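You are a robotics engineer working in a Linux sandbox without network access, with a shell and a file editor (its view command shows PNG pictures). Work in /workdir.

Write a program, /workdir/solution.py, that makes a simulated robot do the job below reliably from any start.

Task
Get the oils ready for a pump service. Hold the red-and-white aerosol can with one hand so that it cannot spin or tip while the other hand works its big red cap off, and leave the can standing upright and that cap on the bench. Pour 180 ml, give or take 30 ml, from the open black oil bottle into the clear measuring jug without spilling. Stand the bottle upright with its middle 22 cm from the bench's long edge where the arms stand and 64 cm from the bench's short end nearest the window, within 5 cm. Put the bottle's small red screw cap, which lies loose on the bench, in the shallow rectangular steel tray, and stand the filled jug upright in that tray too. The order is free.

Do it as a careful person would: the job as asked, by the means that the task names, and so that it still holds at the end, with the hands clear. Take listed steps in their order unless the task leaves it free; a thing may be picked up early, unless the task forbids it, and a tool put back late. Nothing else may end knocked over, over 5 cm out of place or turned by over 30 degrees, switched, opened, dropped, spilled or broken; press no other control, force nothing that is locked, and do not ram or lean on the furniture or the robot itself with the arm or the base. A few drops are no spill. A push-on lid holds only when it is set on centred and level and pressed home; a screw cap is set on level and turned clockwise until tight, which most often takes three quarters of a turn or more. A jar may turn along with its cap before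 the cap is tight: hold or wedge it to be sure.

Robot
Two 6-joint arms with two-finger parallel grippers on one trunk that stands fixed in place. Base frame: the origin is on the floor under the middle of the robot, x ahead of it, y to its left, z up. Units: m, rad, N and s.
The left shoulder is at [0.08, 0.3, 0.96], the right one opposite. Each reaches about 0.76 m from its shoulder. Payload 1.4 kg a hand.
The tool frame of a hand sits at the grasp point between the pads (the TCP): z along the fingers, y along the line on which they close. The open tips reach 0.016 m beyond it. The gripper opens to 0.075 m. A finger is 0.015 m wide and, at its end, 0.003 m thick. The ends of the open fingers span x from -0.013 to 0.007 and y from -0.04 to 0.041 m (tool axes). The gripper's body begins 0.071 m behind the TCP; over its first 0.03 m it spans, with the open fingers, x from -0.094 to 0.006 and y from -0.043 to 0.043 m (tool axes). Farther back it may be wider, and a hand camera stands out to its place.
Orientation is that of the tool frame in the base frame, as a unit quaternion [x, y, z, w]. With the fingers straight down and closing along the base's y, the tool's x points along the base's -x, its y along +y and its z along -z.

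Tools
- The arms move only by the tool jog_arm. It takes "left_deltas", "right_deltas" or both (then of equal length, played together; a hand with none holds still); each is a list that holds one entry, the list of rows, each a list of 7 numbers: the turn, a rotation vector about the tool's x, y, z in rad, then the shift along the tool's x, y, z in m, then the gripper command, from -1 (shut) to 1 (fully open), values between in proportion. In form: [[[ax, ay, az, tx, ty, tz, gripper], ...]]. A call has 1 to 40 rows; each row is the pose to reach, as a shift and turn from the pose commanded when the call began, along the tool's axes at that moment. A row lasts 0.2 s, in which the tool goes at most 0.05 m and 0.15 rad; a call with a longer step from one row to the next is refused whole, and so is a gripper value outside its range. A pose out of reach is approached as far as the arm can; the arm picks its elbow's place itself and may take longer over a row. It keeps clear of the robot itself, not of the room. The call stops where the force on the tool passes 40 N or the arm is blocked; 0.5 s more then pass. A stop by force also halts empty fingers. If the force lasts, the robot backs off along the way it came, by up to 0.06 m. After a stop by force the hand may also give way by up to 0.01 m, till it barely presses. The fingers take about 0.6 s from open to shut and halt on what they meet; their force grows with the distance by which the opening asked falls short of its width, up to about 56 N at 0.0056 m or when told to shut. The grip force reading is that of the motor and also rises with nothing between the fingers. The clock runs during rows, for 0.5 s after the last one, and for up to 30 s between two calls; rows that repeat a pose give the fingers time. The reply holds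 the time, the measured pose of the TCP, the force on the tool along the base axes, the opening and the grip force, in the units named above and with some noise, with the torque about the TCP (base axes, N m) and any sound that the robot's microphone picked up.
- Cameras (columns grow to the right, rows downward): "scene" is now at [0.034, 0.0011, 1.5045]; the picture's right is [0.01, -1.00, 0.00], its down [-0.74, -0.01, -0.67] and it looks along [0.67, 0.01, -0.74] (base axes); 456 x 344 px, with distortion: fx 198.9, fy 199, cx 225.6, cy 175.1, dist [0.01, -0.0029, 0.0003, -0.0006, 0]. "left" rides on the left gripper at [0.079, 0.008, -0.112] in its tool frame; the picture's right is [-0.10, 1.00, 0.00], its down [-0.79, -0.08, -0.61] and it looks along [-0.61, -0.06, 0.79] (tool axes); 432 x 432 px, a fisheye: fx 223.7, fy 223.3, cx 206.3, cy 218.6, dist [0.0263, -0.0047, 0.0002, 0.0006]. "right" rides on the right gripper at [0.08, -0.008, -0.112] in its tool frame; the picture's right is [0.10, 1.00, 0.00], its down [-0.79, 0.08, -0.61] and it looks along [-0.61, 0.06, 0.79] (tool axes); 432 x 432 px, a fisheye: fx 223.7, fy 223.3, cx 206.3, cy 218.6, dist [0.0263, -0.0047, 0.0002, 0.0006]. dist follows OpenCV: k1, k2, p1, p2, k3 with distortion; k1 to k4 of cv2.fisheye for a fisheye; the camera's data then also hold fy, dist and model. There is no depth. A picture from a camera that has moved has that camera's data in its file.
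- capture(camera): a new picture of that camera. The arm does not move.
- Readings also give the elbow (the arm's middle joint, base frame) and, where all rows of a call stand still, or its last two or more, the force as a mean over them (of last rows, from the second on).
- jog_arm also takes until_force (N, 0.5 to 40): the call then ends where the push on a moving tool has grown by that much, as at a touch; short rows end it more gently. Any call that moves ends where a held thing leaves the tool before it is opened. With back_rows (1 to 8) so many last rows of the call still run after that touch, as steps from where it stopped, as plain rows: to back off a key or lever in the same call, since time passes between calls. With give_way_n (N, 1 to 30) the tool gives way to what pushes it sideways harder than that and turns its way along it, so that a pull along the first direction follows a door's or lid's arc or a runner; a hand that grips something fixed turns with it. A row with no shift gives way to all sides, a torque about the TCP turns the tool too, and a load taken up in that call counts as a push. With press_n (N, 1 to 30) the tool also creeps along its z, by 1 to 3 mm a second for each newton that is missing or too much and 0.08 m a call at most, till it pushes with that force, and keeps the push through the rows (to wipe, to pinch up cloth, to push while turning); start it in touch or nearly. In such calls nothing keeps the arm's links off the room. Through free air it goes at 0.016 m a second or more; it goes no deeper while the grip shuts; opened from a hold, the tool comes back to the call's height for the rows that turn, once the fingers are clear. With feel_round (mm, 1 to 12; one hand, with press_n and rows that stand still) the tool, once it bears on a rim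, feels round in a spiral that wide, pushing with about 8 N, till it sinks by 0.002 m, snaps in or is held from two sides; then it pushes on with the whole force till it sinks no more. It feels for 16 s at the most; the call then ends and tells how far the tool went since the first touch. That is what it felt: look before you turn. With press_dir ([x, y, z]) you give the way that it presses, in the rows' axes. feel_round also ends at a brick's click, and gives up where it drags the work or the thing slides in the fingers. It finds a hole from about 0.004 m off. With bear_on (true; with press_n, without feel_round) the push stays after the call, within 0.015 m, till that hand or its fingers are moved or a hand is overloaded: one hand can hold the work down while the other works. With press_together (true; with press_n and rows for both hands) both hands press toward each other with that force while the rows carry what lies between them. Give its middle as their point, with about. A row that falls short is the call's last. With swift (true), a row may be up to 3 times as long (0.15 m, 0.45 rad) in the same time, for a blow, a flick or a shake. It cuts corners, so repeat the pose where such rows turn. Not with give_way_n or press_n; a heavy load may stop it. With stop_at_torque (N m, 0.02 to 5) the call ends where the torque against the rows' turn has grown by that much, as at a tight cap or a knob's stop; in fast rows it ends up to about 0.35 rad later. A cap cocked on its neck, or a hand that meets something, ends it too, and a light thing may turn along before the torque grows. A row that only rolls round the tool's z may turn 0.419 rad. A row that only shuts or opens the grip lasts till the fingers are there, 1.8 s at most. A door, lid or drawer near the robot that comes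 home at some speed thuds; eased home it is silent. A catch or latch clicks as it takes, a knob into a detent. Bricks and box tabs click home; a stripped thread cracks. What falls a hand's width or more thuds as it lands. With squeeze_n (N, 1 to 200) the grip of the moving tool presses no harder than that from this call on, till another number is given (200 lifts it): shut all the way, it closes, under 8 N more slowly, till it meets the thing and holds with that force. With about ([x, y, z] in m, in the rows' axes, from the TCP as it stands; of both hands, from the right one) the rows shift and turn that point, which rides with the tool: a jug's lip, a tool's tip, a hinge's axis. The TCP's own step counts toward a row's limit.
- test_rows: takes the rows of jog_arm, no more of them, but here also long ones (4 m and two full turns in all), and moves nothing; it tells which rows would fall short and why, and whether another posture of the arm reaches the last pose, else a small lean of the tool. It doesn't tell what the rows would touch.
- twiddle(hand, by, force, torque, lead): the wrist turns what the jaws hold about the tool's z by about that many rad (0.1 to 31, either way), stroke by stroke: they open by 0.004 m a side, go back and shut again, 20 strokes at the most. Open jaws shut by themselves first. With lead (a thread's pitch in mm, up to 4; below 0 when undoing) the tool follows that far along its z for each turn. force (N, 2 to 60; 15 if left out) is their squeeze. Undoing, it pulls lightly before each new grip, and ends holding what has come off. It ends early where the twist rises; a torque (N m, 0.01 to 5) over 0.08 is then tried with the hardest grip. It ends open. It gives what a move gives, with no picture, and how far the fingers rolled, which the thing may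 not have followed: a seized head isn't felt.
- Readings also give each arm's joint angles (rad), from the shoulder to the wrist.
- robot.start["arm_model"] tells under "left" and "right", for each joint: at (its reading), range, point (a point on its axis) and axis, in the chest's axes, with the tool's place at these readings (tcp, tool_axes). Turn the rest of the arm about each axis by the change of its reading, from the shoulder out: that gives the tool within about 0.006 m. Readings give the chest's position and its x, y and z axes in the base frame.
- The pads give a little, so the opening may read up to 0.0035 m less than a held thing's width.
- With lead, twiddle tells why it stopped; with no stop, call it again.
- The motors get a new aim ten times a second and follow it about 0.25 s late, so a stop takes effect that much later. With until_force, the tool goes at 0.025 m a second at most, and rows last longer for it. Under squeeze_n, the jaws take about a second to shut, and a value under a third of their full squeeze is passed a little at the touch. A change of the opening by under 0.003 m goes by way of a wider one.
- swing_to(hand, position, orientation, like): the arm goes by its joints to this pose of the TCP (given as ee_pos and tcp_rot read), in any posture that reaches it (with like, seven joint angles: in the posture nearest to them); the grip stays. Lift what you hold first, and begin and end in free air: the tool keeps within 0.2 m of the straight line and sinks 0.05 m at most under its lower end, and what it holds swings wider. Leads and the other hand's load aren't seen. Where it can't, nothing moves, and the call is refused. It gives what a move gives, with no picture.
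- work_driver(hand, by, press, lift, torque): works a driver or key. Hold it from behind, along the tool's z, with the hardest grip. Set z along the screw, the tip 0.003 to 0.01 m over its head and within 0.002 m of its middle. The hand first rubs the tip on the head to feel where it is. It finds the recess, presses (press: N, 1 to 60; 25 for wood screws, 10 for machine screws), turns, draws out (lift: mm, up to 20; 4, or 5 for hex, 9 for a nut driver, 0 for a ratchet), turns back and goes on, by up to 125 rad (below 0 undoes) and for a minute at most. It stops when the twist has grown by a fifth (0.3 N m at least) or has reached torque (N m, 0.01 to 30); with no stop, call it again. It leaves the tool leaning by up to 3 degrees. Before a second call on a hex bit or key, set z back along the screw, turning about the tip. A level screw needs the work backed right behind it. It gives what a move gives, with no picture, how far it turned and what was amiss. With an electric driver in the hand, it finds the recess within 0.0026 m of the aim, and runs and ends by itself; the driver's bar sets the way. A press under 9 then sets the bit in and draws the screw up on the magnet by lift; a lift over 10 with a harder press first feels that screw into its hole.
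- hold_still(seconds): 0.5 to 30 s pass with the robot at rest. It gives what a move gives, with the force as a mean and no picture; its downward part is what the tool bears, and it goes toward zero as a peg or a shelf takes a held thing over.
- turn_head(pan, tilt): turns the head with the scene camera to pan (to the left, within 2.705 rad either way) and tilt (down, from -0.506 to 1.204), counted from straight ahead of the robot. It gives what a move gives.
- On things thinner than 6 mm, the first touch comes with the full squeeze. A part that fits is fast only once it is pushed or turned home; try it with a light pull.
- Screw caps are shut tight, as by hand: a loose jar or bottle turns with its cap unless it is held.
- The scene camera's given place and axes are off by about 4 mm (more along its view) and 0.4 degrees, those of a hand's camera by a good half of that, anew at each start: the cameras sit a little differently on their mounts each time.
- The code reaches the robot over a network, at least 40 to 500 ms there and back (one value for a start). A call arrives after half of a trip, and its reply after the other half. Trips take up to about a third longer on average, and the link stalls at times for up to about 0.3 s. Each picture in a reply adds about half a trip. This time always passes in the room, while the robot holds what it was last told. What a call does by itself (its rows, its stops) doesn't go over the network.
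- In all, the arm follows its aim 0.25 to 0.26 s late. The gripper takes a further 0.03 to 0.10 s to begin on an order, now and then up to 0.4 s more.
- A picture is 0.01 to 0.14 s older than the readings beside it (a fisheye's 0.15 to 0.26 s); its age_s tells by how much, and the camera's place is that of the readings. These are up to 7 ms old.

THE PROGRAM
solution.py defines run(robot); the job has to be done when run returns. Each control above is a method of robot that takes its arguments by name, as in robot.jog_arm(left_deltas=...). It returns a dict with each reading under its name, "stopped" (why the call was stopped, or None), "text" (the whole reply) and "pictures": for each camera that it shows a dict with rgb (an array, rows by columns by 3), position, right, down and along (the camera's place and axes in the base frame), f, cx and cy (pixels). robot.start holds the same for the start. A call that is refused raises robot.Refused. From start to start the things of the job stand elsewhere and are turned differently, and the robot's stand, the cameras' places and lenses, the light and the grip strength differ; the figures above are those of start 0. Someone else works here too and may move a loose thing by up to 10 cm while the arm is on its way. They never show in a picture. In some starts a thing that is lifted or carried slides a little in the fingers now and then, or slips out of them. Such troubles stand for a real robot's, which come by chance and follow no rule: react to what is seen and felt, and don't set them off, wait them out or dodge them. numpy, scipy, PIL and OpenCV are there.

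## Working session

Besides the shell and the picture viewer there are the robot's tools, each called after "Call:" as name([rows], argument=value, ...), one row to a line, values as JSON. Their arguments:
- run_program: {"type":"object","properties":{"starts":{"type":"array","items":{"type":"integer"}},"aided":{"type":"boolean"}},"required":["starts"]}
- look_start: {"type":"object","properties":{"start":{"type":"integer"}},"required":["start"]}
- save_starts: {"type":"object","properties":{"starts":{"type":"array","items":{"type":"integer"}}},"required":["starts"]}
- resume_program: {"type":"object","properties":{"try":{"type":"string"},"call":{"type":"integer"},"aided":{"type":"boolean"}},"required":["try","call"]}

Start 0 reads:
clock: 0.0
left_ee_pos: [0.3987, 0.3028, 0.8862]
left_tcp_rot: [0.0, 1.0, 0.002, 0.004]
left_force: [0.0, 0.6, -0.3]
left_wrist_torque: [0.01, 0.0, -0.01]
left_grip_width: 0.0748
left_grasp_force: 0.0
left_joint angles: [-0.005, 0.464, 0.0, 1.623, 1.045, 1.576, -0.005]
left_elbow: [0.2005, 0.3007, 1.1955]
right_ee_pos: [0.3128, -0.5514, 0.8876]
right_tcp_rot: [0.001, 1.0, -0.008, 0.002]
right_force: [0.3, 0.3, 0.2]
right_wrist_torque: [-0.03, -0.01, -0.01]
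right_grip_width: 0.075
right_grasp_force: 0.1
right_joint angles: [-0.698, 0.482, 0.0, 1.593, 1.052, 1.58, -0.696]
right_elbow: [0.1712, -0.3925, 1.197]
chest position: [-0.0001, -0.0, 0.9601]
chest axes: [[1.0, 0.0, 0.0], [0.0, 1.0, 0.0], [0.0, 0.0, 1.0]]
head pan, tilt: [0.012, 0.831]
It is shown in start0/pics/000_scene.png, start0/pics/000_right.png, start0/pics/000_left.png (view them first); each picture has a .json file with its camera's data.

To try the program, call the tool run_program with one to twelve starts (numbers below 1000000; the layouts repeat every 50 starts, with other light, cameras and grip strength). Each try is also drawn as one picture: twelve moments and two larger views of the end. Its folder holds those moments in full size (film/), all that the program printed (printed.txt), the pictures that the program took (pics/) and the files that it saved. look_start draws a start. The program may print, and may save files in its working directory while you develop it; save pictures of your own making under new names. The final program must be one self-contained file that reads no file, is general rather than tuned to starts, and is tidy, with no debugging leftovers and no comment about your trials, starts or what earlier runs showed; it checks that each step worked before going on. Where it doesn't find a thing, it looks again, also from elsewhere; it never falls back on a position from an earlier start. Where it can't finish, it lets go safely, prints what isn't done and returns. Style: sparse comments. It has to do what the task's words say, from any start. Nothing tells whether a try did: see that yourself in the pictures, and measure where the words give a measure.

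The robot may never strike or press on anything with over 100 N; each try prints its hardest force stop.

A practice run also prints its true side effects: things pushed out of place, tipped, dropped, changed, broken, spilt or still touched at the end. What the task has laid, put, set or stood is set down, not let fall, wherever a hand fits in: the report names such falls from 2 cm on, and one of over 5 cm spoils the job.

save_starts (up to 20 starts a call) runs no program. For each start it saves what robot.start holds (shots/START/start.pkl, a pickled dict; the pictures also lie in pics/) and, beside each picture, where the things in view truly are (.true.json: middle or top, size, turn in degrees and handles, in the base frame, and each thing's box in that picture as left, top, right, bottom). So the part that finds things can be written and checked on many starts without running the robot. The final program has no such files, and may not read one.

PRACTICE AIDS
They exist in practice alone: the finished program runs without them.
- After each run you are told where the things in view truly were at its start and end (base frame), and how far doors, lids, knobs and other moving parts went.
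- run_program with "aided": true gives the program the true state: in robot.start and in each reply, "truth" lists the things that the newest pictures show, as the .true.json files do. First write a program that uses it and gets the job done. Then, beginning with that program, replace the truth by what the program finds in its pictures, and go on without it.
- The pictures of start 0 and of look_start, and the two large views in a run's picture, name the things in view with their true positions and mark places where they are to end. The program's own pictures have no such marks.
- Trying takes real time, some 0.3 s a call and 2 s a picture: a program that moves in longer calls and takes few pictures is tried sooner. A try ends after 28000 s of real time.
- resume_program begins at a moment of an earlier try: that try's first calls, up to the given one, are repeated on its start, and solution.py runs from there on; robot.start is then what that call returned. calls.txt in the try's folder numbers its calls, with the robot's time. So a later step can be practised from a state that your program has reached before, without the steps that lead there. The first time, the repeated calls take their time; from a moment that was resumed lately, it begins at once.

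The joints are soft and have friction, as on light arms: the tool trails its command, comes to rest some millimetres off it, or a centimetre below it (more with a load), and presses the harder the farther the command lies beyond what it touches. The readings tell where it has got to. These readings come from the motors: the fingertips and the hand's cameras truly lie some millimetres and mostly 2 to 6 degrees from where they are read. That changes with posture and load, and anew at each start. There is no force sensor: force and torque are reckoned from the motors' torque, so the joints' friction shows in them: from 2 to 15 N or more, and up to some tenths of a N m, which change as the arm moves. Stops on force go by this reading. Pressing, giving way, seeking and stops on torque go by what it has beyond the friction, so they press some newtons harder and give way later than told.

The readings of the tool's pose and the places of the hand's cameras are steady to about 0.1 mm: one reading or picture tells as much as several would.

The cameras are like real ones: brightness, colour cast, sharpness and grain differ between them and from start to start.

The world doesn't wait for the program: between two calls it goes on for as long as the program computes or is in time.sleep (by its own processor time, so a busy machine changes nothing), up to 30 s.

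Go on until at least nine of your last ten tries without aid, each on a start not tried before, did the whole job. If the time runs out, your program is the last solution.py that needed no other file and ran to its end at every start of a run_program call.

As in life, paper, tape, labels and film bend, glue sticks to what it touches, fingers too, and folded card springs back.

```bash
cd /workdir; ls -laR . | head -50; cat start0/pics/*.json; nproc; free -g; python3 -c "import cv2, numpy, scipy; print(cv2.__version__, numpy.__version__, scipy.__version__)"; pip list 2>/dev/null
```

```text
.:
total 16
drwxr-xr-x  4 agent agent 4096 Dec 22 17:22 .
drwxr-xr-x 22 root  root  4096 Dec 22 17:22 ..
drwxr-xr-x  2 agent agent 4096 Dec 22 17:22 pics
drwxr-xr-x  3 agent agent 4096 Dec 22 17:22 start0

./pics:
total 8
drwxr-xr-x 2 agent agent 4096 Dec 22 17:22 .
drwxr-xr-x 4 agent agent 4096 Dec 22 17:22 ..

./start0:
total 12
drwxr-xr-x 3 agent agent 4096 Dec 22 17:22 .
drwxr-xr-x 4 agent agent 4096 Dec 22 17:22 ..
drwxr-xr-x 2 agent agent 4096 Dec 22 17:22 pics

./start0/pics:
total 728
drwxr-xr-x 2 agent agent   4096 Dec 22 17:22 .
drwxr-xr-x 3 agent agent   4096 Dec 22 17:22 ..
-rw-r--r-- 1 agent agent    275 Jan  1  1970 000_left.json
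-rw-r--r-- 1 agent agent 248378 Jan  1  1970 000_left.png
-rw-r--r-- 1 agent agent    276 Jan  1  1970 000_right.json
-rw-r--r-- 1 agent agent 235887 Jan  1  1970 000_right.png
-rw-r--r-- 1 agent agent    273 Jan  1  1970 000_scene.json
-rw-r--r-- 1 agent agent 234021 Jan  1  1970 000_scene.png
{"position": [0.3183, 0.3098, 0.9981], "right": [0.0979, 0.9952, 0.0074], "down": [0.7817, -0.0815, 0.6182], "along": [0.6158, -0.0548, -0.7859], "f": 223.7, "cx": 206.3, "cy": 218.6, "fy": 223.3, "dist": [0.0263, -0.0047, 0.0002, 0.0006], "model": "fisheye", "age_s": 0.181}{"position": [0.2327, -0.5577, 0.9989], "right": [-0.0943, 0.9954, -0.0161], "down": [0.7846, 0.0842, 0.6143], "along": [0.6129, 0.0453, -0.7889], "f": 223.7, "cx": 206.3, "cy": 218.6, "fy": 223.3, "dist": [0.0263, -0.0047, 0.0002, 0.0006], "model": "fisheye", "age_s": 0.184}{"position": [0.034, 0.0011, 1.5045], "right": [0.013, -0.9999, 0.0], "down": [-0.7378, -0.0096, -0.6749], "along": [0.6749, 0.0087, -0.7379], "f": 198.9, "cx": 225.6, "cy": 175.1, "fy": 199.0, "dist": [0.01, -0.0029, 0.0003, -0.0006, 0], "model": "radial", "age_s": 0.081}2
               total        used        free      shared  buff/cache   available
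Mem:               3           0           3           0           0           3
Swap:              0           0           0
4.12.0 2.3.5 1.16.1
```

View /workdir/start0/pics/000_scene.png

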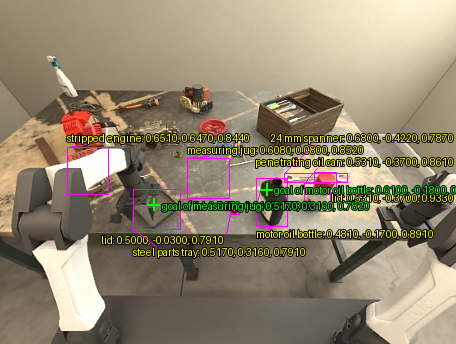

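View /workdir/start0/pics/000_left.png

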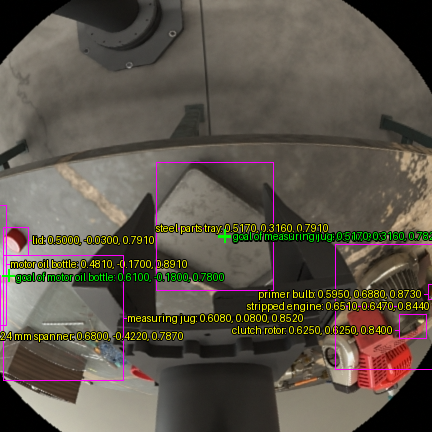

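View /workdir/start0/pics/000_right.png

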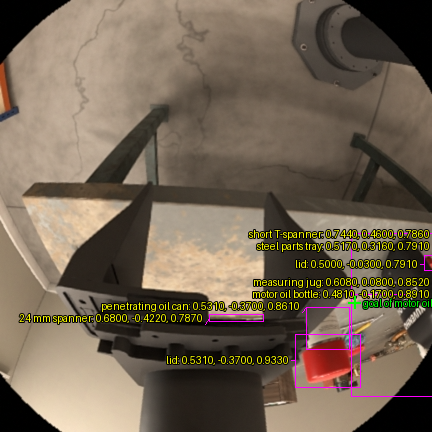

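Call:
save_starts(starts=[0,1,2,3,4,5,6,7,8,9,10,11,12,13,14,15,16,17,18,19])

```text
shots/0: start.pkl, pics/000_scene.true.json, pics/000_right.true.json, pics/000_left.true.json
shots/1: start.pkl, pics/000_scene.true.json, pics/000_right.true.json, pics/000_left.true.json
shots/2: start.pkl, pics/000_scene.true.json, pics/000_right.true.json, pics/000_left.true.json
shots/3: start.pkl, pics/000_scene.true.json, pics/000_right.true.json, pics/000_left.true.json
shots/4: start.pkl, pics/000_scene.true.json, pics/000_right.true.json, pics/000_left.true.json
shots/5: start.pkl, pics/000_scene.true.json, pics/000_right.true.json, pics/000_left.true.json
shots/6: start.pkl, pics/000_scene.true.json, pics/000_right.true.json, pics/000_left.true.json
shots/7: start.pkl, pics/000_scene.true.json, pics/000_right.true.json, pics/000_left.true.json
shots/8: start.pkl, pics/000_scene.true.json, pics/000_right.true.json, pics/000_left.true.json
shots/9: start.pkl, pics/000_scene.true.json, pics/000_right.true.json, pics/000_left.true.json
shots/10: start.pkl, pics/000_scene.true.json, pics/000_right.true.json, pics/000_left.true.json
shots/11: start.pkl, pics/000_scene.true.json, pics/000_right.true.json, pics/000_left.true.json
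shots/12: start.pkl, pics/000_scene.true.json, pics/000_right.true.json, pics/000_left.true.json
shots/13: start.pkl, pics/000_scene.true.json, pics/000_right.true.json, pics/000_left.true.json
shots/14: start.pkl, pics/000_scene.true.json, pics/000_right.true.json, pics/000_left.true.json
shots/15: start.pkl, pics/000_scene.true.json, pics/000_right.true.json, pics/000_left.true.json
shots/16: start.pkl, pics/000_scene.true.json, pics/000_right.true.json, pics/000_left.true.json
shots/17: start.pkl, pics/000_scene.true.json, pics/000_right.true.json, pics/000_left.true.json
shots/18: start.pkl, pics/000_scene.true.json, pics/000_right.true.json, pics/000_left.true.json
shots/19: start.pkl, pics/000_scene.true.json, pics/000_right.true.json, pics/000_left.true.json
```

Call:
save_starts(starts=[20,21,22,23,24,25,26,27,28,29,30,31,32,33,34,35,36,37,38,39])

```text
shots/20: start.pkl, pics/000_scene.true.json, pics/000_right.true.json, pics/000_left.true.json
shots/21: start.pkl, pics/000_scene.true.json, pics/000_right.true.json, pics/000_left.true.json
shots/22: start.pkl, pics/000_scene.true.json, pics/000_right.true.json, pics/000_left.true.json
shots/23: start.pkl, pics/000_scene.true.json, pics/000_right.true.json, pics/000_left.true.json
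shots/24: start.pkl, pics/000_scene.true.json, pics/000_right.true.json, pics/000_left.true.json
shots/25: start.pkl, pics/000_scene.true.json, pics/000_right.true.json, pics/000_left.true.json
shots/26: start.pkl, pics/000_scene.true.json, pics/000_right.true.json, pics/000_left.true.json
shots/27: start.pkl, pics/000_scene.true.json, pics/000_right.true.json, pics/000_left.true.json
shots/28: start.pkl, pics/000_scene.true.json, pics/000_right.true.json, pics/000_left.true.json
shots/29: start.pkl, pics/000_scene.true.json, pics/000_right.true.json, pics/000_left.true.json
shots/30: start.pkl, pics/000_scene.true.json, pics/000_right.true.json, pics/000_left.true.json
shots/31: start.pkl, pics/000_scene.true.json, pics/000_right.true.json, pics/000_left.true.json
shots/32: start.pkl, pics/000_scene.true.json, pics/000_right.true.json, pics/000_left.true.json
shots/33: start.pkl, pics/000_scene.true.json, pics/000_right.true.json, pics/000_left.true.json
shots/34: start.pkl, pics/000_scene.true.json, pics/000_right.true.json, pics/000_left.true.json
shots/35: start.pkl, pics/000_scene.true.json, pics/000_right.true.json, pics/000_left.true.json
shots/36: start.pkl, pics/000_scene.true.json, pics/000_right.true.json, pics/000_left.true.json
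shots/37: start.pkl, pics/000_scene.true.json, pics/000_right.true.json, pics/000_left.true.json
shots/38: start.pkl, pics/000_scene.true.json, pics/000_right.true.json, pics/000_left.true.json
shots/39: start.pkl, pics/000_scene.true.json, pics/000_right.true.json, pics/000_left.true.json
```

```bash
cd /workdir; ls shots/0/pics; cat shots/0/pics/000_scene.true.json; python3 -c "
import pickle
s=pickle.load(open('shots/0/start.pkl','rb'))
for k,v in s.items():
    if k=='pictures':
        for c,p in v.items(): print(c,{a:(b if a!='rgb' else b.shape) for a,b in p.items()})
    else: print(k,':',v)
"
```

```text
000_left.json
000_left.png
000_left.true.json
000_right.json
000_right.png
000_right.true.json
000_scene.json
000_scene.png
000_scene.true.json
{"time_s": 0.0, "things": [{"name": "penetrating oil can", "centre": [0.531, -0.37, 0.861], "size": [0.066, 0.066, 0.162], "yaw": 138.0, "tilt": 0, "foot_top_z": [0.78, 0.941], "box": [304, 183, 330, 211]}, {"name": "motor oil bottle", "centre": [0.481, -0.17, 0.891], "size": [0.117, 0.058, 0.223], "yaw": 24.0, "tilt": 0, "foot_top_z": [0.78, 1.003], "box": [256, 178, 287, 226]}, {"name": "measuring jug", "centre": [0.608, 0.08, 0.852], "size": [0.173, 0.12, 0.145], "yaw": 90.0, "tilt": 0, "foot_top_z": [0.78, 0.925], "handles": [[0.608, 0.16, 0.86]], "box": [187, 158, 229, 198]}, {"name": "front strip of the bench", "top": [0.515, -0.09, 0.78], "size": [1.0, 0.22], "yaw": -90.0}, {"name": "lid", "centre": [0.5, -0.03, 0.791], "size": [0.04, 0.04, 0.022], "yaw": -90.0, "tilt": 0, "foot_top_z": [0.78, 0.802], "box": [230, 204, 239, 214]}, {"name": "steel parts tray", "centre": [0.517, 0.316, 0.791], "size": [0.19, 0.136, 0.022], "yaw": -131.0, "tilt": 0, "foot_top_z": [0.78, 0.802], "box": [133, 189, 180, 229]}, {"name":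 "steel parts tray", "top": [0.517, 0.316, 0.782], "size": [0.178, 0.124], "yaw": -131.0}, {"name": "lid", "centre": [0.531, -0.37, 0.933], "size": [0.066, 0.066, 0.046], "yaw": 138.0, "tilt": 0, "foot_top_z": [0.91, 0.956], "box": [314, 172, 336, 192]}, {"name": "short T-spanner", "centre": [0.744, 0.46, 0.786], "size": [0.153, 0.124, 0.017], "yaw": 18.0, "tilt": 2, "foot_top_z": [0.775, 0.797]}, {"name": "clutch rotor", "centre": [0.625, 0.625, 0.84], "moves": "turns", "axis": [0.0, 0.0, -1.0], "pivot": [0.625, 0.625, 0.79], "now": -0.0, "shut_open": [0.0, 360.0]}, {"name": "24 mm spanner", "centre": [0.68, -0.422, 0.787], "size": [0.294, 0.055, 0.014], "yaw": -88.0, "tilt": 0, "foot_top_z": [0.78, 0.794], "box": [284, 173, 347, 182]}, {"name": "stripped engine", "centre": [0.651, 0.647, 0.844], "size": [0.214, 0.219, 0.128], "yaw": -90.0, "tilt": 0, "foot_top_z": [0.78, 0.908], "box": [67, 147, 108, 194]}, {"name": "primer bulb", "centre": [0.595, 0.688, 0.873], "moves": "slides", "axis": [0.68, 0.53, -0.5], "now": -0.0, "shut_open": [0.0, 0.006]}]}stopped : None
text : clock: 0.0
left_ee_pos: [0.3987, 0.3028, 0.8862]
left_tcp_rot: [0.0, 1.0, 0.002, 0.004]
left_force: [0.0, 0.6, -0.3]
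left_wrist_torque: [0.01, 0.0, -0.01]
left_grip_width: 0.0748
left_grasp_force: 0.0
left_joint angles: [-0.005, 0.464, 0.0, 1.623, 1.045, 1.576, -0.005]
left_elbow: [0.2005, 0.3007, 1.1955]
right_ee_pos: [0.3128, -0.5514, 0.8876]
right_tcp_rot: [0.001, 1.0, -0.008, 0.002]
right_force: [0.3, 0.3, 0.2]
right_wrist_torque: [-0.03, -0.01, -0.01]
right_grip_width: 0.075
right_grasp_force: 0.1
right_joint angles: [-0.698, 0.482, 0.0, 1.593, 1.052, 1.58, -0.696]
right_elbow: [0.1712, -0.3925, 1.197]
chest position: [-0.0001, -0.0, 0.9601]
chest axes: [[1.0, 0.0, 0.0], [0.0, 1.0, 0.0], [0.0, 0.0, 1.0]]
head pan, tilt: [0.012, 0.831]
clock : 0.0
left_ee_pos : [0.3987, 0.3028, 0.8862]
left_tcp_rot : [0.0, 1.0, 0.002, 0.004]
left_force : [0.0, 0.6, -0.3]
left_wrist_torque : [0.01, 0.0, -0.01]
left_grip_width : 0.0748
left_grasp_force : 0.0
left_joint angles : [-0.005, 0.464, 0.0, 1.623, 1.045, 1.576, -0.005]
left_elbow : [0.2005, 0.3007, 1.1955]
right_ee_pos : [0.3128, -0.5514, 0.8876]
right_tcp_rot : [0.001, 1.0, -0.008, 0.002]
right_force : [0.3, 0.3, 0.2]
right_wrist_torque : [-0.03, -0.01, -0.01]
right_grip_width : 0.075
right_grasp_force : 0.1
right_joint angles : [-0.698, 0.482, 0.0, 1.593, 1.052, 1.58, -0.696]
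right_elbow : [0.1712, -0.3925, 1.197]
chest position : [-0.0001, -0.0, 0.9601]
chest axes : [[1.0, 0.0, 0.0], [0.0, 1.0, 0.0], [0.0, 0.0, 1.0]]
head pan, tilt : [0.012, 0.831]
scene {'position': array([3.4000e-02, 1.1000e-03, 1.5045e+00]), 'right': array([ 0.013 , -0.9999,  0.    ]), 'down': array([-0.7378, -0.0096, -0.6749]), 'along': array([ 0.6749,  0.0087, -0.7379]), 'f': 198.9, 'cx': 225.6, 'cy': 175.1, 'fy': 199.0, 'dist': array([ 0.01  , -0.0029,  0.0003, -0.0006,  0.    ]), 'model': 'radial', 'age_s': 0.081, 'rgb': (344, 456, 3)}
right {'position': array([ 0.2327, -0.5577,  0.9989]), 'right': array([-0.0943,  0.9954, -0.0161]), 'down': array([0.7846, 0.0842, 0.6143]), 'along': array([ 0.6129,  0.0453, -0.7889]), 'f': 223.7, 'cx': 206.3, 'cy': 218.6, 'fy': 223.3, 'dist': array([ 0.0263, -0.0047,  0.0002,  0.0006]), 'model': 'fisheye', 'age_s': 0.184, 'rgb': (432, 432, 3)}
left {'position': array([0.3183, 0.3098, 0.9981]), 'right': array([0.0979, 0.9952, 0.0074]), 'down': array([ 0.7817, -0.0815,  0.6182]), 'along': array([ 0.6158, -0.0548, -0.7859]), 'f': 223.7, 'cx': 206.3, 'cy': 218.6, 'fy': 223.3, 'dist': array([ 0.0263, -0.0047,  0.0002,  0.0006]), 'model': 'fisheye', 'age_s': 0.181, 'rgb': (432, 432, 3)}
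arm_model : {'left': {'at': [-0.00489, 0.46513, 0.0, 1.62316, 1.04563, 1.57673, -0.00436], 'range': [[-2.58309, 3.01942], [-1.53589, 2.05949], [0.0, 0.0], [0.03491, 3.05433], [-1.53589, 1.53589], [0.03491, 3.10669], [-2.05949, 2.05949]], 'point': [[0.06, 0.3, -0.0409], [0.08, 0.3001, 0.0], [0.08, 0.3001, 0.0], [0.1984, 0.3006, 0.236], [0.441, 0.3018, 0.1669], [0.4811, 0.302, 0.0933], [0.4419, 0.3021, 0.0576]], 'axis': [[0.0, 0.0, -1.0], [-0.0048, 1.0, 0.0], [0.0, 0.0, 0.0], [-0.0048, 1.0, 0.0], [-0.0048, 1.0, 0.0], [1.0, 0.0048, 0.0079], [-0.0079, -0.0059, 1.0]], 'slides': [False, False, False, False, False, False, False], 'tcp': [0.3989, 0.3028, -0.0737], 'tool_axes': [[-1.0, -0.0004, -0.0079], [-0.0005, 1.0, 0.0059], [0.0079, 0.0059, -1.0]]}, 'right': {'at': [-0.699, 0.48206, 0.0, 1.59349, 1.05261, 1.5804, -0.69674], 'range': [[-2.58309, 3.01942], [-1.53589, 2.05949], [0.0, 0.0], [0.03491, 3.05433], [-1.53589, 1.53589], [0.03491, 3.10669], [-2.05949, 2.05949]], 'point': [[0.06, -0.3, -0.0409], [0.0753, -0.3128, 0.0], [0.0753, -0.3128, 0.0], [0.169, -0.3916, 0.2339], [0.3554, -0.5483, 0.168], [0.3864, -0.5743, 0.0945], [0.3563, -0.5495, 0.0587]], 'axis': [[0.0, 0.0, 1.0], [0.6434, 0.7655, 0.0], [0.0, 0.0, 0.0], [0.6434, 0.7655, 0.0], [0.6434, 0.7655, 0.0], [-0.7654, 0.6434, -0.0134], [0.0041, -0.0159, -0.9999]], 'slides': [False, False, False, False, False, False, False], 'tcp': [0.3128, -0.5515, -0.0725], 'tool_axes': [[-1.0, 0.0023, -0.0041], [0.0024, 0.9999, -0.0159], [0.0041, -0.0159, -0.9999]]}}
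```

```bash
cd /workdir; mkdir -p dev v; cat > dev/summ.py <<'E'
import json,pickle,sys
for s in range(40):
    t=json.load(open(f'shots/{s}/pics/000_scene.true.json'))['things']
    st=pickle.load(open(f'shots/{s}/start.pkl','rb'))
    o=f'{s:2d} '
    for x in t:
        n=x['name']
        if n in('penetrating oil can','motor oil bottle','measuring jug','lid','steel parts tray') and 'centre' in x:
            if n=='lid' and x['size'][0]>.05: continue
            o+=f"|{n[:3]} {x['centre'][0]:.2f} {x['centre'][1]:5.2f} {x['yaw']:4.0f} "
        if n.startswith('front'): o+=f"|B {x['top']} {x['yaw']}"
    print(o)
for s in range(40):
    t=json.load(open(f'shots/{s}/pics/000_scene.true.json'))['things']
    st=pickle.load(open(f'shots/{s}/start.pkl','rb'))
    print(s,[ (x['name'][:3],x['size']) for x in t if x['name'] in('penetrating oil can','motor oil bottle','measuring jug','lid','steel parts tray') and 'centre' in x], st['left_ee_pos'],st['right_ee_pos'],st['head pan, tilt'], round(st['pictures']['scene']['f']))
E
python3 dev/summ.py
python3 -c "
from PIL import Image
im=Image.open('shots/0/pics/000_scene.png'); im.resize((456*3,344*3),Image.LANCZOS).save('v/a.png')
ims=[Image.open(f'shots/{s}/pics/000_scene.png') for s in range(1,13)]
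W=Image.new('RGB',(456*4,344*3))
for i,m in enumerate(ims): W.paste(m,(456*(i%4),344*(i//4)))
W.save('v/b.png')
"
```

```text
 0 |pen 0.53 -0.37  138 |mot 0.48 -0.17   24 |mea 0.61  0.08   90 |B [0.515, -0.09, 0.78] -90.0|lid 0.50 -0.03  -90 |ste 0.52  0.32 -131 
 1 |pen 0.42 -0.12   93 |mot 0.64 -0.09  -80 |mea 0.47  0.16    0 |B [0.465, -0.04, 0.78] -90.0|lid 0.45  0.02  -90 |ste 0.48  0.34   69 
 2 |pen 0.47 -0.22  111 |mot 0.57 -0.05  -27 |mea 0.59  0.11   90 |B [0.465, -0.04, 0.78] -90.0|lid 0.45  0.02  -90 |ste 0.42  0.23 -107 
 3 |pen 0.48 -0.27 -121 |mot 0.51 -0.13 -120 |mea 0.52  0.07  -90 |B [0.465, -0.09, 0.78] -90.0|lid 0.45 -0.03  -90 |ste 0.43  0.28 -143 
 4 |pen 0.58 -0.26  109 |mot 0.60 -0.11    0 |mea 0.50  0.03    5 |B [0.515, -0.14, 0.78] -90.0|lid 0.50 -0.08  -90 |ste 0.47  0.22 -170 
 5 |pen 0.49 -0.30   -8 |mot 0.59 -0.13   49 |mea 0.50  0.09  -12 |B [0.465, -0.09, 0.78] -90.0|lid 0.45 -0.03  -90 |ste 0.45  0.30 -167 
 6 |pen 0.42 -0.17 -169 |mot 0.67 -0.16   16 |mea 0.49  0.11   21 |B [0.515, -0.09, 0.78] -90.0|lid 0.50 -0.03  -90 |ste 0.49  0.30    7 
 7 |pen 0.42 -0.19 -115 |mot 0.60 -0.13  177 |mea 0.54  0.06   98 |B [0.465, -0.14, 0.78] -90.0|lid 0.45 -0.08  -90 |ste 0.46  0.28  114 
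 8 |pen 0.43 -0.21   46 |mot 0.57 -0.17 -131 |mea 0.52  0.01  -90 |B [0.465, -0.14, 0.78] -90.0|lid 0.45 -0.08  -90 |ste 0.46  0.23   13 
 9 |pen 0.53 -0.29   12 |mot 0.40 -0.08    0 |mea 0.58  0.11   99 |B [0.465, -0.04, 0.78] -90.0|lid 0.45  0.02  -90 |ste 0.50  0.43  -87 
10 |pen 0.51 -0.21 -101 |mot 0.62 -0.15  -57 |mea 0.56  0.08   94 |B [0.465, -0.09, 0.78] -90.0|lid 0.45 -0.03  -90 |ste 0.53  0.28  180 
11 |pen 0.46 -0.37  -81 |mot 0.52 -0.20    4 |mea 0.65  0.05   -2 |B [0.515, -0.14, 0.78] -90.0|lid 0.50 -0.08  -90 |ste 0.48  0.30  -33 
12 |pen 0.33 -0.29    2 |mot 0.43 -0.29  -84 |mea 0.40  0.07 -169 |B [0.415, -0.14, 0.78] -90.0|lid 0.40 -0.08  -90 |ste 0.40  0.31  -60 
13 |pen 0.53 -0.23   75 |mot 0.40 -0.09  152 |mea 0.52  0.17  172 |B [0.465, -0.04, 0.78] -90.0|lid 0.45  0.02  -90 |ste 0.47  0.40  -64 
14 |pen 0.40 -0.24  -20 |mot 0.60  0.00   58 |mea 0.42  0.15   28 |B [0.465, -0.04, 0.78] -90.0|lid 0.45  0.02  -90 |ste 0.59  0.34    5 
15 |pen 0.41 -0.20  113 |mot 0.58 -0.07  -53 |mea 0.58  0.11  118 |B [0.465, -0.04, 0.78] -90.0|lid 0.45  0.02  -90 |ste 0.42  0.35   49 
16 |pen 0.43 -0.18    1 |mot 0.48 -0.05 -175 |mea 0.57  0.12  -90 |B [0.515, -0.04, 0.78] -90.0|lid 0.50  0.02  -90 |ste 0.52  0.40  151 
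17 |pen 0.41 -0.26 -134 |mot 0.55 -0.17  159 |mea 0.60  0.02  -85 |B [0.465, -0.14, 0.78] -90.0|lid 0.45 -0.08  -90 |ste 0.47  0.27 -131 
18 |pen 0.37 -0.22   93 |mot 0.48 -0.17 -111 |mea 0.57  0.08  -13 |B [0.465, -0.09, 0.78] -90.0|lid 0.45 -0.03  -90 |ste 0.49  0.36 -114 
19 |pen 0.48 -0.23  -39 |mot 0.59 -0.08 -175 |mea 0.59  0.10  179 |B [0.465, -0.09, 0.78] -90.0|lid 0.45 -0.03  -90 |ste 0.50  0.29   88 
20 |pen 0.47 -0.26    1 |mot 0.55 -0.07  146 |mea 0.56  0.12  178 |B [0.515, -0.04, 0.78] -90.0|lid 0.50  0.02  -90 |ste 0.57  0.29 -166 
21 |pen 0.41 -0.13 -147 |mot 0.59 -0.10   94 |mea 0.49  0.07 -175 |B [0.415, -0.09, 0.78] -90.0|lid 0.40 -0.03  -90 |ste 0.41  0.27  -31 
22 |pen 0.38 -0.14  -19 |mot 0.62 -0.16 -144 |mea 0.51  0.14   87 |B [0.465, -0.09, 0.78] -90.0|lid 0.45 -0.03  -90 |ste 0.47  0.36 -144 
23 |pen 0.59 -0.25  -87 |mot 0.39 -0.18  -49 |mea 0.59  0.07   11 |B [0.465, -0.14, 0.78] -90.0|lid 0.45 -0.08  -90 |ste 0.44  0.27  -33 
24 |pen 0.46 -0.37   41 |mot 0.51 -0.10    0 |mea 0.41  0.09 -175 |B [0.465, -0.09, 0.78] -90.0|lid 0.45 -0.03  -90 |ste 0.57  0.27  168 
25 |pen 0.45 -0.25  -66 |mot 0.41 -0.09   -2 |mea 0.52  0.12  -90 |B [0.465, -0.04, 0.78] -90.0|lid 0.45  0.02  -90 |ste 0.43  0.32   84 
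26 |pen 0.49 -0.34  -74 |mot 0.51 -0.17 -179 |mea 0.57  0.12  -90 |B [0.515, -0.04, 0.78] -90.0|lid 0.50  0.02  -90 |ste 0.49  0.36  -48 
27 |pen 0.57 -0.23  -26 |mot 0.47 -0.09 -154 |mea 0.57  0.12  -90 |B [0.515, -0.04, 0.78] -90.0|lid 0.50  0.02  -90 |ste 0.61  0.30  169 
28 |pen 0.51 -0.26  149 |mot 0.62 -0.10  152 |mea 0.57  0.07  -90 |B [0.515, -0.09, 0.78] -90.0|lid 0.50 -0.03  -90 |ste 0.48  0.30   64 
29 |pen 0.48 -0.42  176 |mot 0.46 -0.24  -87 |mea 0.45  0.02  174 |B [0.465, -0.14, 0.78] -90.0|lid 0.45 -0.08  -90 |ste 0.49  0.21   22 
30 |pen 0.36 -0.16   54 |mot 0.55 -0.10  161 |mea 0.50  0.09   -4 |B [0.415, -0.09, 0.78] -90.0|lid 0.40 -0.03  -90 |ste 0.40  0.36   -2 
31 |pen 0.48 -0.27 -165 |mot 0.66 -0.10  -89 |mea 0.47  0.09  175 |B [0.465, -0.09, 0.78] -90.0|lid 0.45 -0.03  -90 |ste 0.52  0.38   89 
32 |pen 0.53 -0.32  -72 |mot 0.66 -0.03  -53 |mea 0.64  0.12    8 |B [0.565, -0.09, 0.78] -90.0|lid 0.55 -0.03  -90 |ste 0.58  0.29  171 
33 |pen 0.56 -0.24  -29 |mot 0.66 -0.14   71 |mea 0.59  0.09 -176 |B [0.515, -0.09, 0.78] -90.0|lid 0.50 -0.03  -90 |ste 0.52  0.30  153 
34 |pen 0.53 -0.29  -64 |mot 0.65 -0.07  -25 |mea 0.46  0.14  -92 |B [0.515, -0.04, 0.78] -90.0|lid 0.50  0.02  -90 |ste 0.48  0.36   50 
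35 |pen 0.43 -0.28  104 |mot 0.61 -0.09   75 |mea 0.48  0.13  169 |B [0.465, -0.04, 0.78] -90.0|lid 0.45  0.02  -90 |ste 0.58  0.32 -169 
36 |pen 0.53 -0.29   76 |mot 0.59 -0.12  179 |mea 0.66  0.08  -89 |B [0.565, -0.09, 0.78] -90.0|lid 0.55 -0.03  -90 |ste 0.53  0.35  -56 
37 |pen 0.46 -0.42  -75 |mot 0.49 -0.19  -14 |mea 0.52  0.01  -90 |B [0.465, -0.14, 0.78] -90.0|lid 0.45 -0.08  -90 |ste 0.46  0.22  -98 
38 |pen 0.49 -0.36   65 |mot 0.48 -0.13  146 |mea 0.55  0.05  -86 |B [0.465, -0.09, 0.78] -90.0|lid 0.45 -0.03  -90 |ste 0.47  0.27  -84 
39 |pen 0.40 -0.15   79 |mot 0.53 -0.13   81 |mea 0.53  0.07 -174 |B [0.465, -0.09, 0.78] -90.0|lid 0.45 -0.03  -90 |ste 0.45  0.30 -126 
0 [('pen', [0.066, 0.066, 0.162]), ('mot', [0.117, 0.058, 0.223]), ('mea', [0.173, 0.12, 0.145]), ('lid', [0.04, 0.04, 0.022]), ('ste', [0.19, 0.136, 0.022]), ('lid', [0.066, 0.066, 0.046])] [0.3987, 0.3028, 0.8862] [0.3128, -0.5514, 0.8876] [0.012, 0.831] 199
1 [('pen', [0.066, 0.066, 0.162]), ('mot', [0.117, 0.058, 0.223]), ('mea', [0.173, 0.12, 0.145]), ('lid', [0.04, 0.04, 0.022]), ('ste', [0.19, 0.136, 0.022]), ('lid', [0.066, 0.066, 0.046])] [0.399, 0.2991, 0.8858] [0.3989, -0.2977, 0.8842] [-0.065, 0.958] 215
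2 [('pen', [0.066, 0.066, 0.162]), ('mot', [0.117, 0.058, 0.223]), ('mea', [0.173, 0.12, 0.145]), ('lid', [0.04, 0.04, 0.022]), ('ste', [0.19, 0.136, 0.022]), ('lid', [0.066, 0.066, 0.046])] [0.3967, 0.3006, 0.8857] [0.3055, -0.3002, 0.8847] [-0.045, 0.949] 208
3 [('pen', [0.066, 0.066, 0.162]), ('mot', [0.117, 0.058, 0.223]), ('mea', [0.173, 0.12, 0.145]), ('lid', [0.04, 0.04, 0.022]), ('ste', [0.19, 0.136, 0.022]), ('lid', [0.066, 0.066, 0.046])] [0.3941, 0.3014, 0.8901] [0.3059, -0.3022, 0.8843] [0.003, 1.037] 231
4 [('pen', [0.066, 0.066, 0.162]), ('mot', [0.117, 0.058, 0.223]), ('mea', [0.173, 0.12, 0.145]), ('lid', [0.04, 0.04, 0.022]), ('ste', [0.19, 0.136, 0.022]), ('lid', [0.066, 0.066, 0.046])] [0.3977, 0.2995, 0.8854] [0.3978, -0.3011, 0.8848] [0.138, 0.829] 194
5 [('pen', [0.066, 0.066, 0.162]), ('mot', [0.117, 0.058, 0.223]), ('mea', [0.173, 0.12, 0.145]), ('lid', [0.04, 0.04, 0.022]), ('ste', [0.19, 0.136, 0.022]), ('lid', [0.066, 0.066, 0.046])] [0.3982, 0.3002, 0.8858] [0.305, -0.3023, 0.8844] [-0.072, 0.962] 209
6 [('pen', [0.066, 0.066, 0.162]), ('mot', [0.117, 0.058, 0.223]), ('mea', [0.173, 0.12, 0.145]), ('lid', [0.04, 0.04, 0.022]), ('ste', [0.19, 0.136, 0.022]), ('lid', [0.066, 0.066, 0.046])] [0.3971, 0.3, 0.8849] [0.3964, -0.3026, 0.8842] [0.298, 0.97] 212
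7 [('pen', [0.066, 0.066, 0.162]), ('mot', [0.117, 0.058, 0.223]), ('mea', [0.173, 0.12, 0.145]), ('lid', [0.04, 0.04, 0.022]), ('ste', [0.19, 0.136, 0.022]), ('lid', [0.066, 0.066, 0.046])] [0.3998, 0.3002, 0.8866] [0.3975, -0.299, 0.8859] [0.052, 0.955] 195
8 [('pen', [0.066, 0.066, 0.162]), ('mot', [0.117, 0.058, 0.223]), ('mea', [0.173, 0.12, 0.145]), ('lid', [0.04, 0.04, 0.022]), ('ste', [0.19, 0.136, 0.022]), ('lid', [0.066, 0.066, 0.046])] [0.3971, 0.3019, 0.8861] [0.308, -0.3002, 0.8849] [-0.04, 0.838] 224
9 [('pen', [0.066, 0.066, 0.162]), ('mot', [0.117, 0.058, 0.223]), ('mea', [0.173, 0.12, 0.145]), ('lid', [0.04, 0.04, 0.022]), ('ste', [0.19, 0.136, 0.022]), ('lid', [0.066, 0.066, 0.046])] [0.3977, 0.2981, 0.8863] [0.3431, -0.5184, 0.8881] [0.024, 1.018] 178
10 [('pen', [0.066, 0.066, 0.162]), ('mot', [0.117, 0.058, 0.223]), ('mea', [0.173, 0.12, 0.145]), ('lid', [0.04, 0.04, 0.022]), ('ste', [0.19, 0.136, 0.022]), ('lid', [0.066, 0.066, 0.046])] [0.3976, 0.2998, 0.885] [0.303, -0.2998, 0.8845] [0.14, 1.038] 200
11 [('pen', [0.066, 0.066, 0.162]), ('mot', [0.117, 0.058, 0.223]), ('mea', [0.173, 0.12, 0.145]), ('lid', [0.04, 0.04, 0.022]), ('ste', [0.19, 0.136, 0.022]), ('lid', [0.066, 0.066, 0.046])] [0.398, 0.303, 0.8851] [0.3035, -0.5585, 0.8862] [-0.063, 1.004] 224
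12 [('pen', [0.066, 0.066, 0.162]), ('mot', [0.117, 0.058, 0.223]), ('mea', [0.173, 0.12, 0.145]), ('lid', [0.04, 0.04, 0.022]), ('ste', [0.19, 0.136, 0.022]), ('lid', [0.066, 0.066, 0.046])] [0.3967, 0.3, 0.8858] [0.3786, -0.4111, 0.8855] [0.119, 0.955] 202
13 [('pen', [0.066, 0.066, 0.162]), ('mot', [0.117, 0.058, 0.223]), ('mea', [0.173, 0.12, 0.145]), ('lid', [0.04, 0.04, 0.022]), ('ste', [0.19, 0.136, 0.022]), ('lid', [0.066, 0.066, 0.046])] [0.3965, 0.298, 0.8856] [0.3073, -0.3006, 0.8849] [-0.045, 1.07] 225
14 [('pen', [0.066, 0.066, 0.162]), ('mot', [0.117, 0.058, 0.223]), ('mea', [0.173, 0.12, 0.145]), ('lid', [0.04, 0.04, 0.022]), ('ste', [0.19, 0.136, 0.022]), ('lid', [0.066, 0.066, 0.046])] [0.3966, 0.2985, 0.8868] [0.4971, -0.3, 0.8723] [-0.091, 0.983] 228
15 [('pen', [0.066, 0.066, 0.162]), ('mot', [0.117, 0.058, 0.223]), ('mea', [0.173, 0.12, 0.145]), ('lid', [0.04, 0.04, 0.022]), ('ste', [0.19, 0.136, 0.022]), ('lid', [0.066, 0.066, 0.046])] [0.3984, 0.3017, 0.8865] [0.3976, -0.2998, 0.8857] [-0.094, 0.969] 183
16 [('pen', [0.066, 0.066, 0.162]), ('mot', [0.117, 0.058, 0.223]), ('mea', [0.173, 0.12, 0.145]), ('lid', [0.04, 0.04, 0.022]), ('ste', [0.19, 0.136, 0.022]), ('lid', [0.066, 0.066, 0.046])] [0.3983, 0.3007, 0.8853] [0.3967, -0.2986, 0.8844] [-0.03, 0.817] 209
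17 [('pen', [0.066, 0.066, 0.162]), ('mot', [0.117, 0.058, 0.223]), ('mea', [0.173, 0.12, 0.145]), ('lid', [0.04, 0.04, 0.022]), ('ste', [0.19, 0.136, 0.022]), ('lid', [0.066, 0.066, 0.046])] [0.3966, 0.3011, 0.8847] [0.4972, -0.3025, 0.8732] [0.091, 0.84] 196
18 [('pen', [0.066, 0.066, 0.162]), ('mot', [0.117, 0.058, 0.223]), ('mea', [0.173, 0.12, 0.145]), ('lid', [0.04, 0.04, 0.022]), ('ste', [0.19, 0.136, 0.022]), ('lid', [0.066, 0.066, 0.046])] [0.3946, 0.2986, 0.8867] [0.4986, -0.2992, 0.8775] [0.169, 1.038] 217
19 [('pen', [0.066, 0.066, 0.162]), ('mot', [0.117, 0.058, 0.223]), ('mea', [0.173, 0.12, 0.145]), ('lid', [0.04, 0.04, 0.022]), ('ste', [0.19, 0.136, 0.022]), ('lid', [0.066, 0.066, 0.046])] [0.3995, 0.3009, 0.8847] [0.3089, -0.3001, 0.8854] [0.073, 0.813] 195
20 [('pen', [0.066, 0.066, 0.162]), ('mot', [0.117, 0.058, 0.223]), ('mea', [0.173, 0.12, 0.145]), ('lid', [0.04, 0.04, 0.022]), ('ste', [0.19, 0.136, 0.022]), ('lid', [0.066, 0.066, 0.046])] [0.3979, 0.3006, 0.8856] [0.3043, -0.2979, 0.8843] [-0.07, 0.96] 237
21 [('pen', [0.066, 0.066, 0.162]), ('mot', [0.117, 0.058, 0.223]), ('mea', [0.173, 0.12, 0.145]), ('lid', [0.04, 0.04, 0.022]), ('ste', [0.19, 0.136, 0.022]), ('lid', [0.066, 0.066, 0.046])] [0.3981, 0.3011, 0.8859] [0.3991, -0.3027, 0.8849] [-0.211, 1.087] 195
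22 [('pen', [0.066, 0.066, 0.162]), ('mot', [0.117, 0.058, 0.223]), ('mea', [0.173, 0.12, 0.145]), ('lid', [0.04, 0.04, 0.022]), ('ste', [0.19, 0.136, 0.022]), ('lid', [0.066, 0.066, 0.046])] [0.3968, 0.3019, 0.8858] [0.3944, -0.2974, 0.8849] [0.276, 0.908] 172
23 [('pen', [0.066, 0.066, 0.162]), ('mot', [0.117, 0.058, 0.223]), ('mea', [0.173, 0.12, 0.145]), ('lid', [0.04, 0.04, 0.022]), ('ste', [0.19, 0.136, 0.022]), ('lid', [0.066, 0.066, 0.046])] [0.3937, 0.3, 0.8902] [0.399, -0.3008, 0.8849] [0.188, 0.885] 213
24 [('pen', [0.066, 0.066, 0.162]), ('mot', [0.117, 0.058, 0.223]), ('mea', [0.173, 0.12, 0.145]), ('lid', [0.04, 0.04, 0.022]), ('ste', [0.19, 0.136, 0.022]), ('lid', [0.066, 0.066, 0.046])] [0.3946, 0.2999, 0.8879] [0.3129, -0.5508, 0.8872] [-0.058, 1.098] 197
25 [('pen', [0.066, 0.066, 0.162]), ('mot', [0.117, 0.058, 0.223]), ('mea', [0.173, 0.12, 0.145]), ('lid', [0.04, 0.04, 0.022]), ('ste', [0.19, 0.136, 0.022]), ('lid', [0.066, 0.066, 0.046])] [0.3979, 0.3005, 0.8856] [0.3054, -0.3023, 0.8843] [-0.115, 1.108] 222
26 [('pen', [0.066, 0.066, 0.162]), ('mot', [0.117, 0.058, 0.223]), ('mea', [0.173, 0.12, 0.145]), ('lid', [0.04, 0.04, 0.022]), ('ste', [0.19, 0.136, 0.022]), ('lid', [0.066, 0.066, 0.046])] [0.3971, 0.3028, 0.8849] [0.3304, -0.5331, 0.886] [-0.061, 1.038] 221
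27 [('pen', [0.066, 0.066, 0.162]), ('mot', [0.117, 0.058, 0.223]), ('mea', [0.173, 0.12, 0.145]), ('lid', [0.04, 0.04, 0.022]), ('ste', [0.19, 0.136, 0.022]), ('lid', [0.066, 0.066, 0.046])] [0.3966, 0.3001, 0.8867] [0.3986, -0.3, 0.8853] [-0.049, 0.831] 223
28 [('pen', [0.066, 0.066, 0.162]), ('mot', [0.117, 0.058, 0.223]), ('mea', [0.173, 0.12, 0.145]), ('lid', [0.04, 0.04, 0.022]), ('ste', [0.19, 0.136, 0.022]), ('lid', [0.066, 0.066, 0.046])] [0.3985, 0.2999, 0.8844] [0.3076, -0.2999, 0.8846] [0.117, 0.846] 187
29 [('pen', [0.066, 0.066, 0.162]), ('mot', [0.117, 0.058, 0.223]), ('mea', [0.173, 0.12, 0.145]), ('lid', [0.04, 0.04, 0.022]), ('ste', [0.19, 0.136, 0.022]), ('lid', [0.066, 0.066, 0.046])] [0.394, 0.3008, 0.8881] [0.2749, -0.5805, 0.886] [-0.138, 0.894] 189
30 [('pen', [0.066, 0.066, 0.162]), ('mot', [0.117, 0.058, 0.223]), ('mea', [0.173, 0.12, 0.145]), ('lid', [0.04, 0.04, 0.022]), ('ste', [0.19, 0.136, 0.022]), ('lid', [0.066, 0.066, 0.046])] [0.3966, 0.3014, 0.8854] [0.3967, -0.303, 0.8845] [-0.12, 0.895] 230
31 [('pen', [0.066, 0.066, 0.162]), ('mot', [0.117, 0.058, 0.223]), ('mea', [0.173, 0.12, 0.145]), ('lid', [0.04, 0.04, 0.022]), ('ste', [0.19, 0.136, 0.022]), ('lid', [0.066, 0.066, 0.046])] [0.3979, 0.2996, 0.886] [0.3065, -0.3002, 0.8846] [0.054, 1.035] 216
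32 [('pen', [0.066, 0.066, 0.162]), ('mot', [0.117, 0.058, 0.223]), ('mea', [0.173, 0.12, 0.145]), ('lid', [0.04, 0.04, 0.022]), ('ste', [0.19, 0.136, 0.022]), ('lid', [0.066, 0.066, 0.046])] [0.3979, 0.3028, 0.8865] [0.3266, -0.5369, 0.8875] [-0.105, 0.813] 192
33 [('pen', [0.066, 0.066, 0.162]), ('mot', [0.117, 0.058, 0.223]), ('mea', [0.173, 0.12, 0.145]), ('lid', [0.04, 0.04, 0.022]), ('ste', [0.19, 0.136, 0.022]), ('lid', [0.066, 0.066, 0.046])] [0.394, 0.3008, 0.8902] [0.3972, -0.2979, 0.8842] [0.154, 0.981] 221
34 [('pen', [0.066, 0.066, 0.162]), ('mot', [0.117, 0.058, 0.223]), ('mea', [0.173, 0.12, 0.145]), ('lid', [0.04, 0.04, 0.022]), ('ste', [0.19, 0.136, 0.022]), ('lid', [0.066, 0.066, 0.046])] [0.3972, 0.2995, 0.8853] [0.306, -0.2993, 0.8848] [-0.093, 0.944] 180
35 [('pen', [0.066, 0.066, 0.162]), ('mot', [0.117, 0.058, 0.223]), ('mea', [0.173, 0.12, 0.145]), ('lid', [0.04, 0.04, 0.022]), ('ste', [0.19, 0.136, 0.022]), ('lid', [0.066, 0.066, 0.046])] [0.3972, 0.3002, 0.8847] [0.4972, -0.2976, 0.873] [-0.08, 0.808] 238
36 [('pen', [0.066, 0.066, 0.162]), ('mot', [0.117, 0.058, 0.223]), ('mea', [0.173, 0.12, 0.145]), ('lid', [0.04, 0.04, 0.022]), ('ste', [0.19, 0.136, 0.022]), ('lid', [0.066, 0.066, 0.046])] [0.3996, 0.2996, 0.8855] [0.307, -0.3016, 0.8846] [-0.019, 0.843] 188
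37 [('pen', [0.066, 0.066, 0.162]), ('mot', [0.117, 0.058, 0.223]), ('mea', [0.173, 0.12, 0.145]), ('lid', [0.04, 0.04, 0.022]), ('ste', [0.19, 0.136, 0.022]), ('lid', [0.066, 0.066, 0.046])] [0.3964, 0.2978, 0.8857] [0.2848, -0.578, 0.8902] [-0.159, 0.906] 189
38 [('pen', [0.066, 0.066, 0.162]), ('mot', [0.117, 0.058, 0.223]), ('mea', [0.173, 0.12, 0.145]), ('lid', [0.04, 0.04, 0.022]), ('ste', [0.19, 0.136, 0.022]), ('lid', [0.066, 0.066, 0.046])] [0.3994, 0.3011, 0.8858] [0.3089, -0.5541, 0.8867] [-0.03, 0.805] 212
39 [('pen', [0.066, 0.066, 0.162]), ('mot', [0.117, 0.058, 0.223]), ('mea', [0.173, 0.12, 0.145]), ('lid', [0.04, 0.04, 0.022]), ('ste', [0.19, 0.136, 0.022]), ('lid', [0.066, 0.066, 0.046])] [0.397, 0.3002, 0.8953] [0.3986, -0.2988, 0.8844] [0.363, 0.85] 196
```

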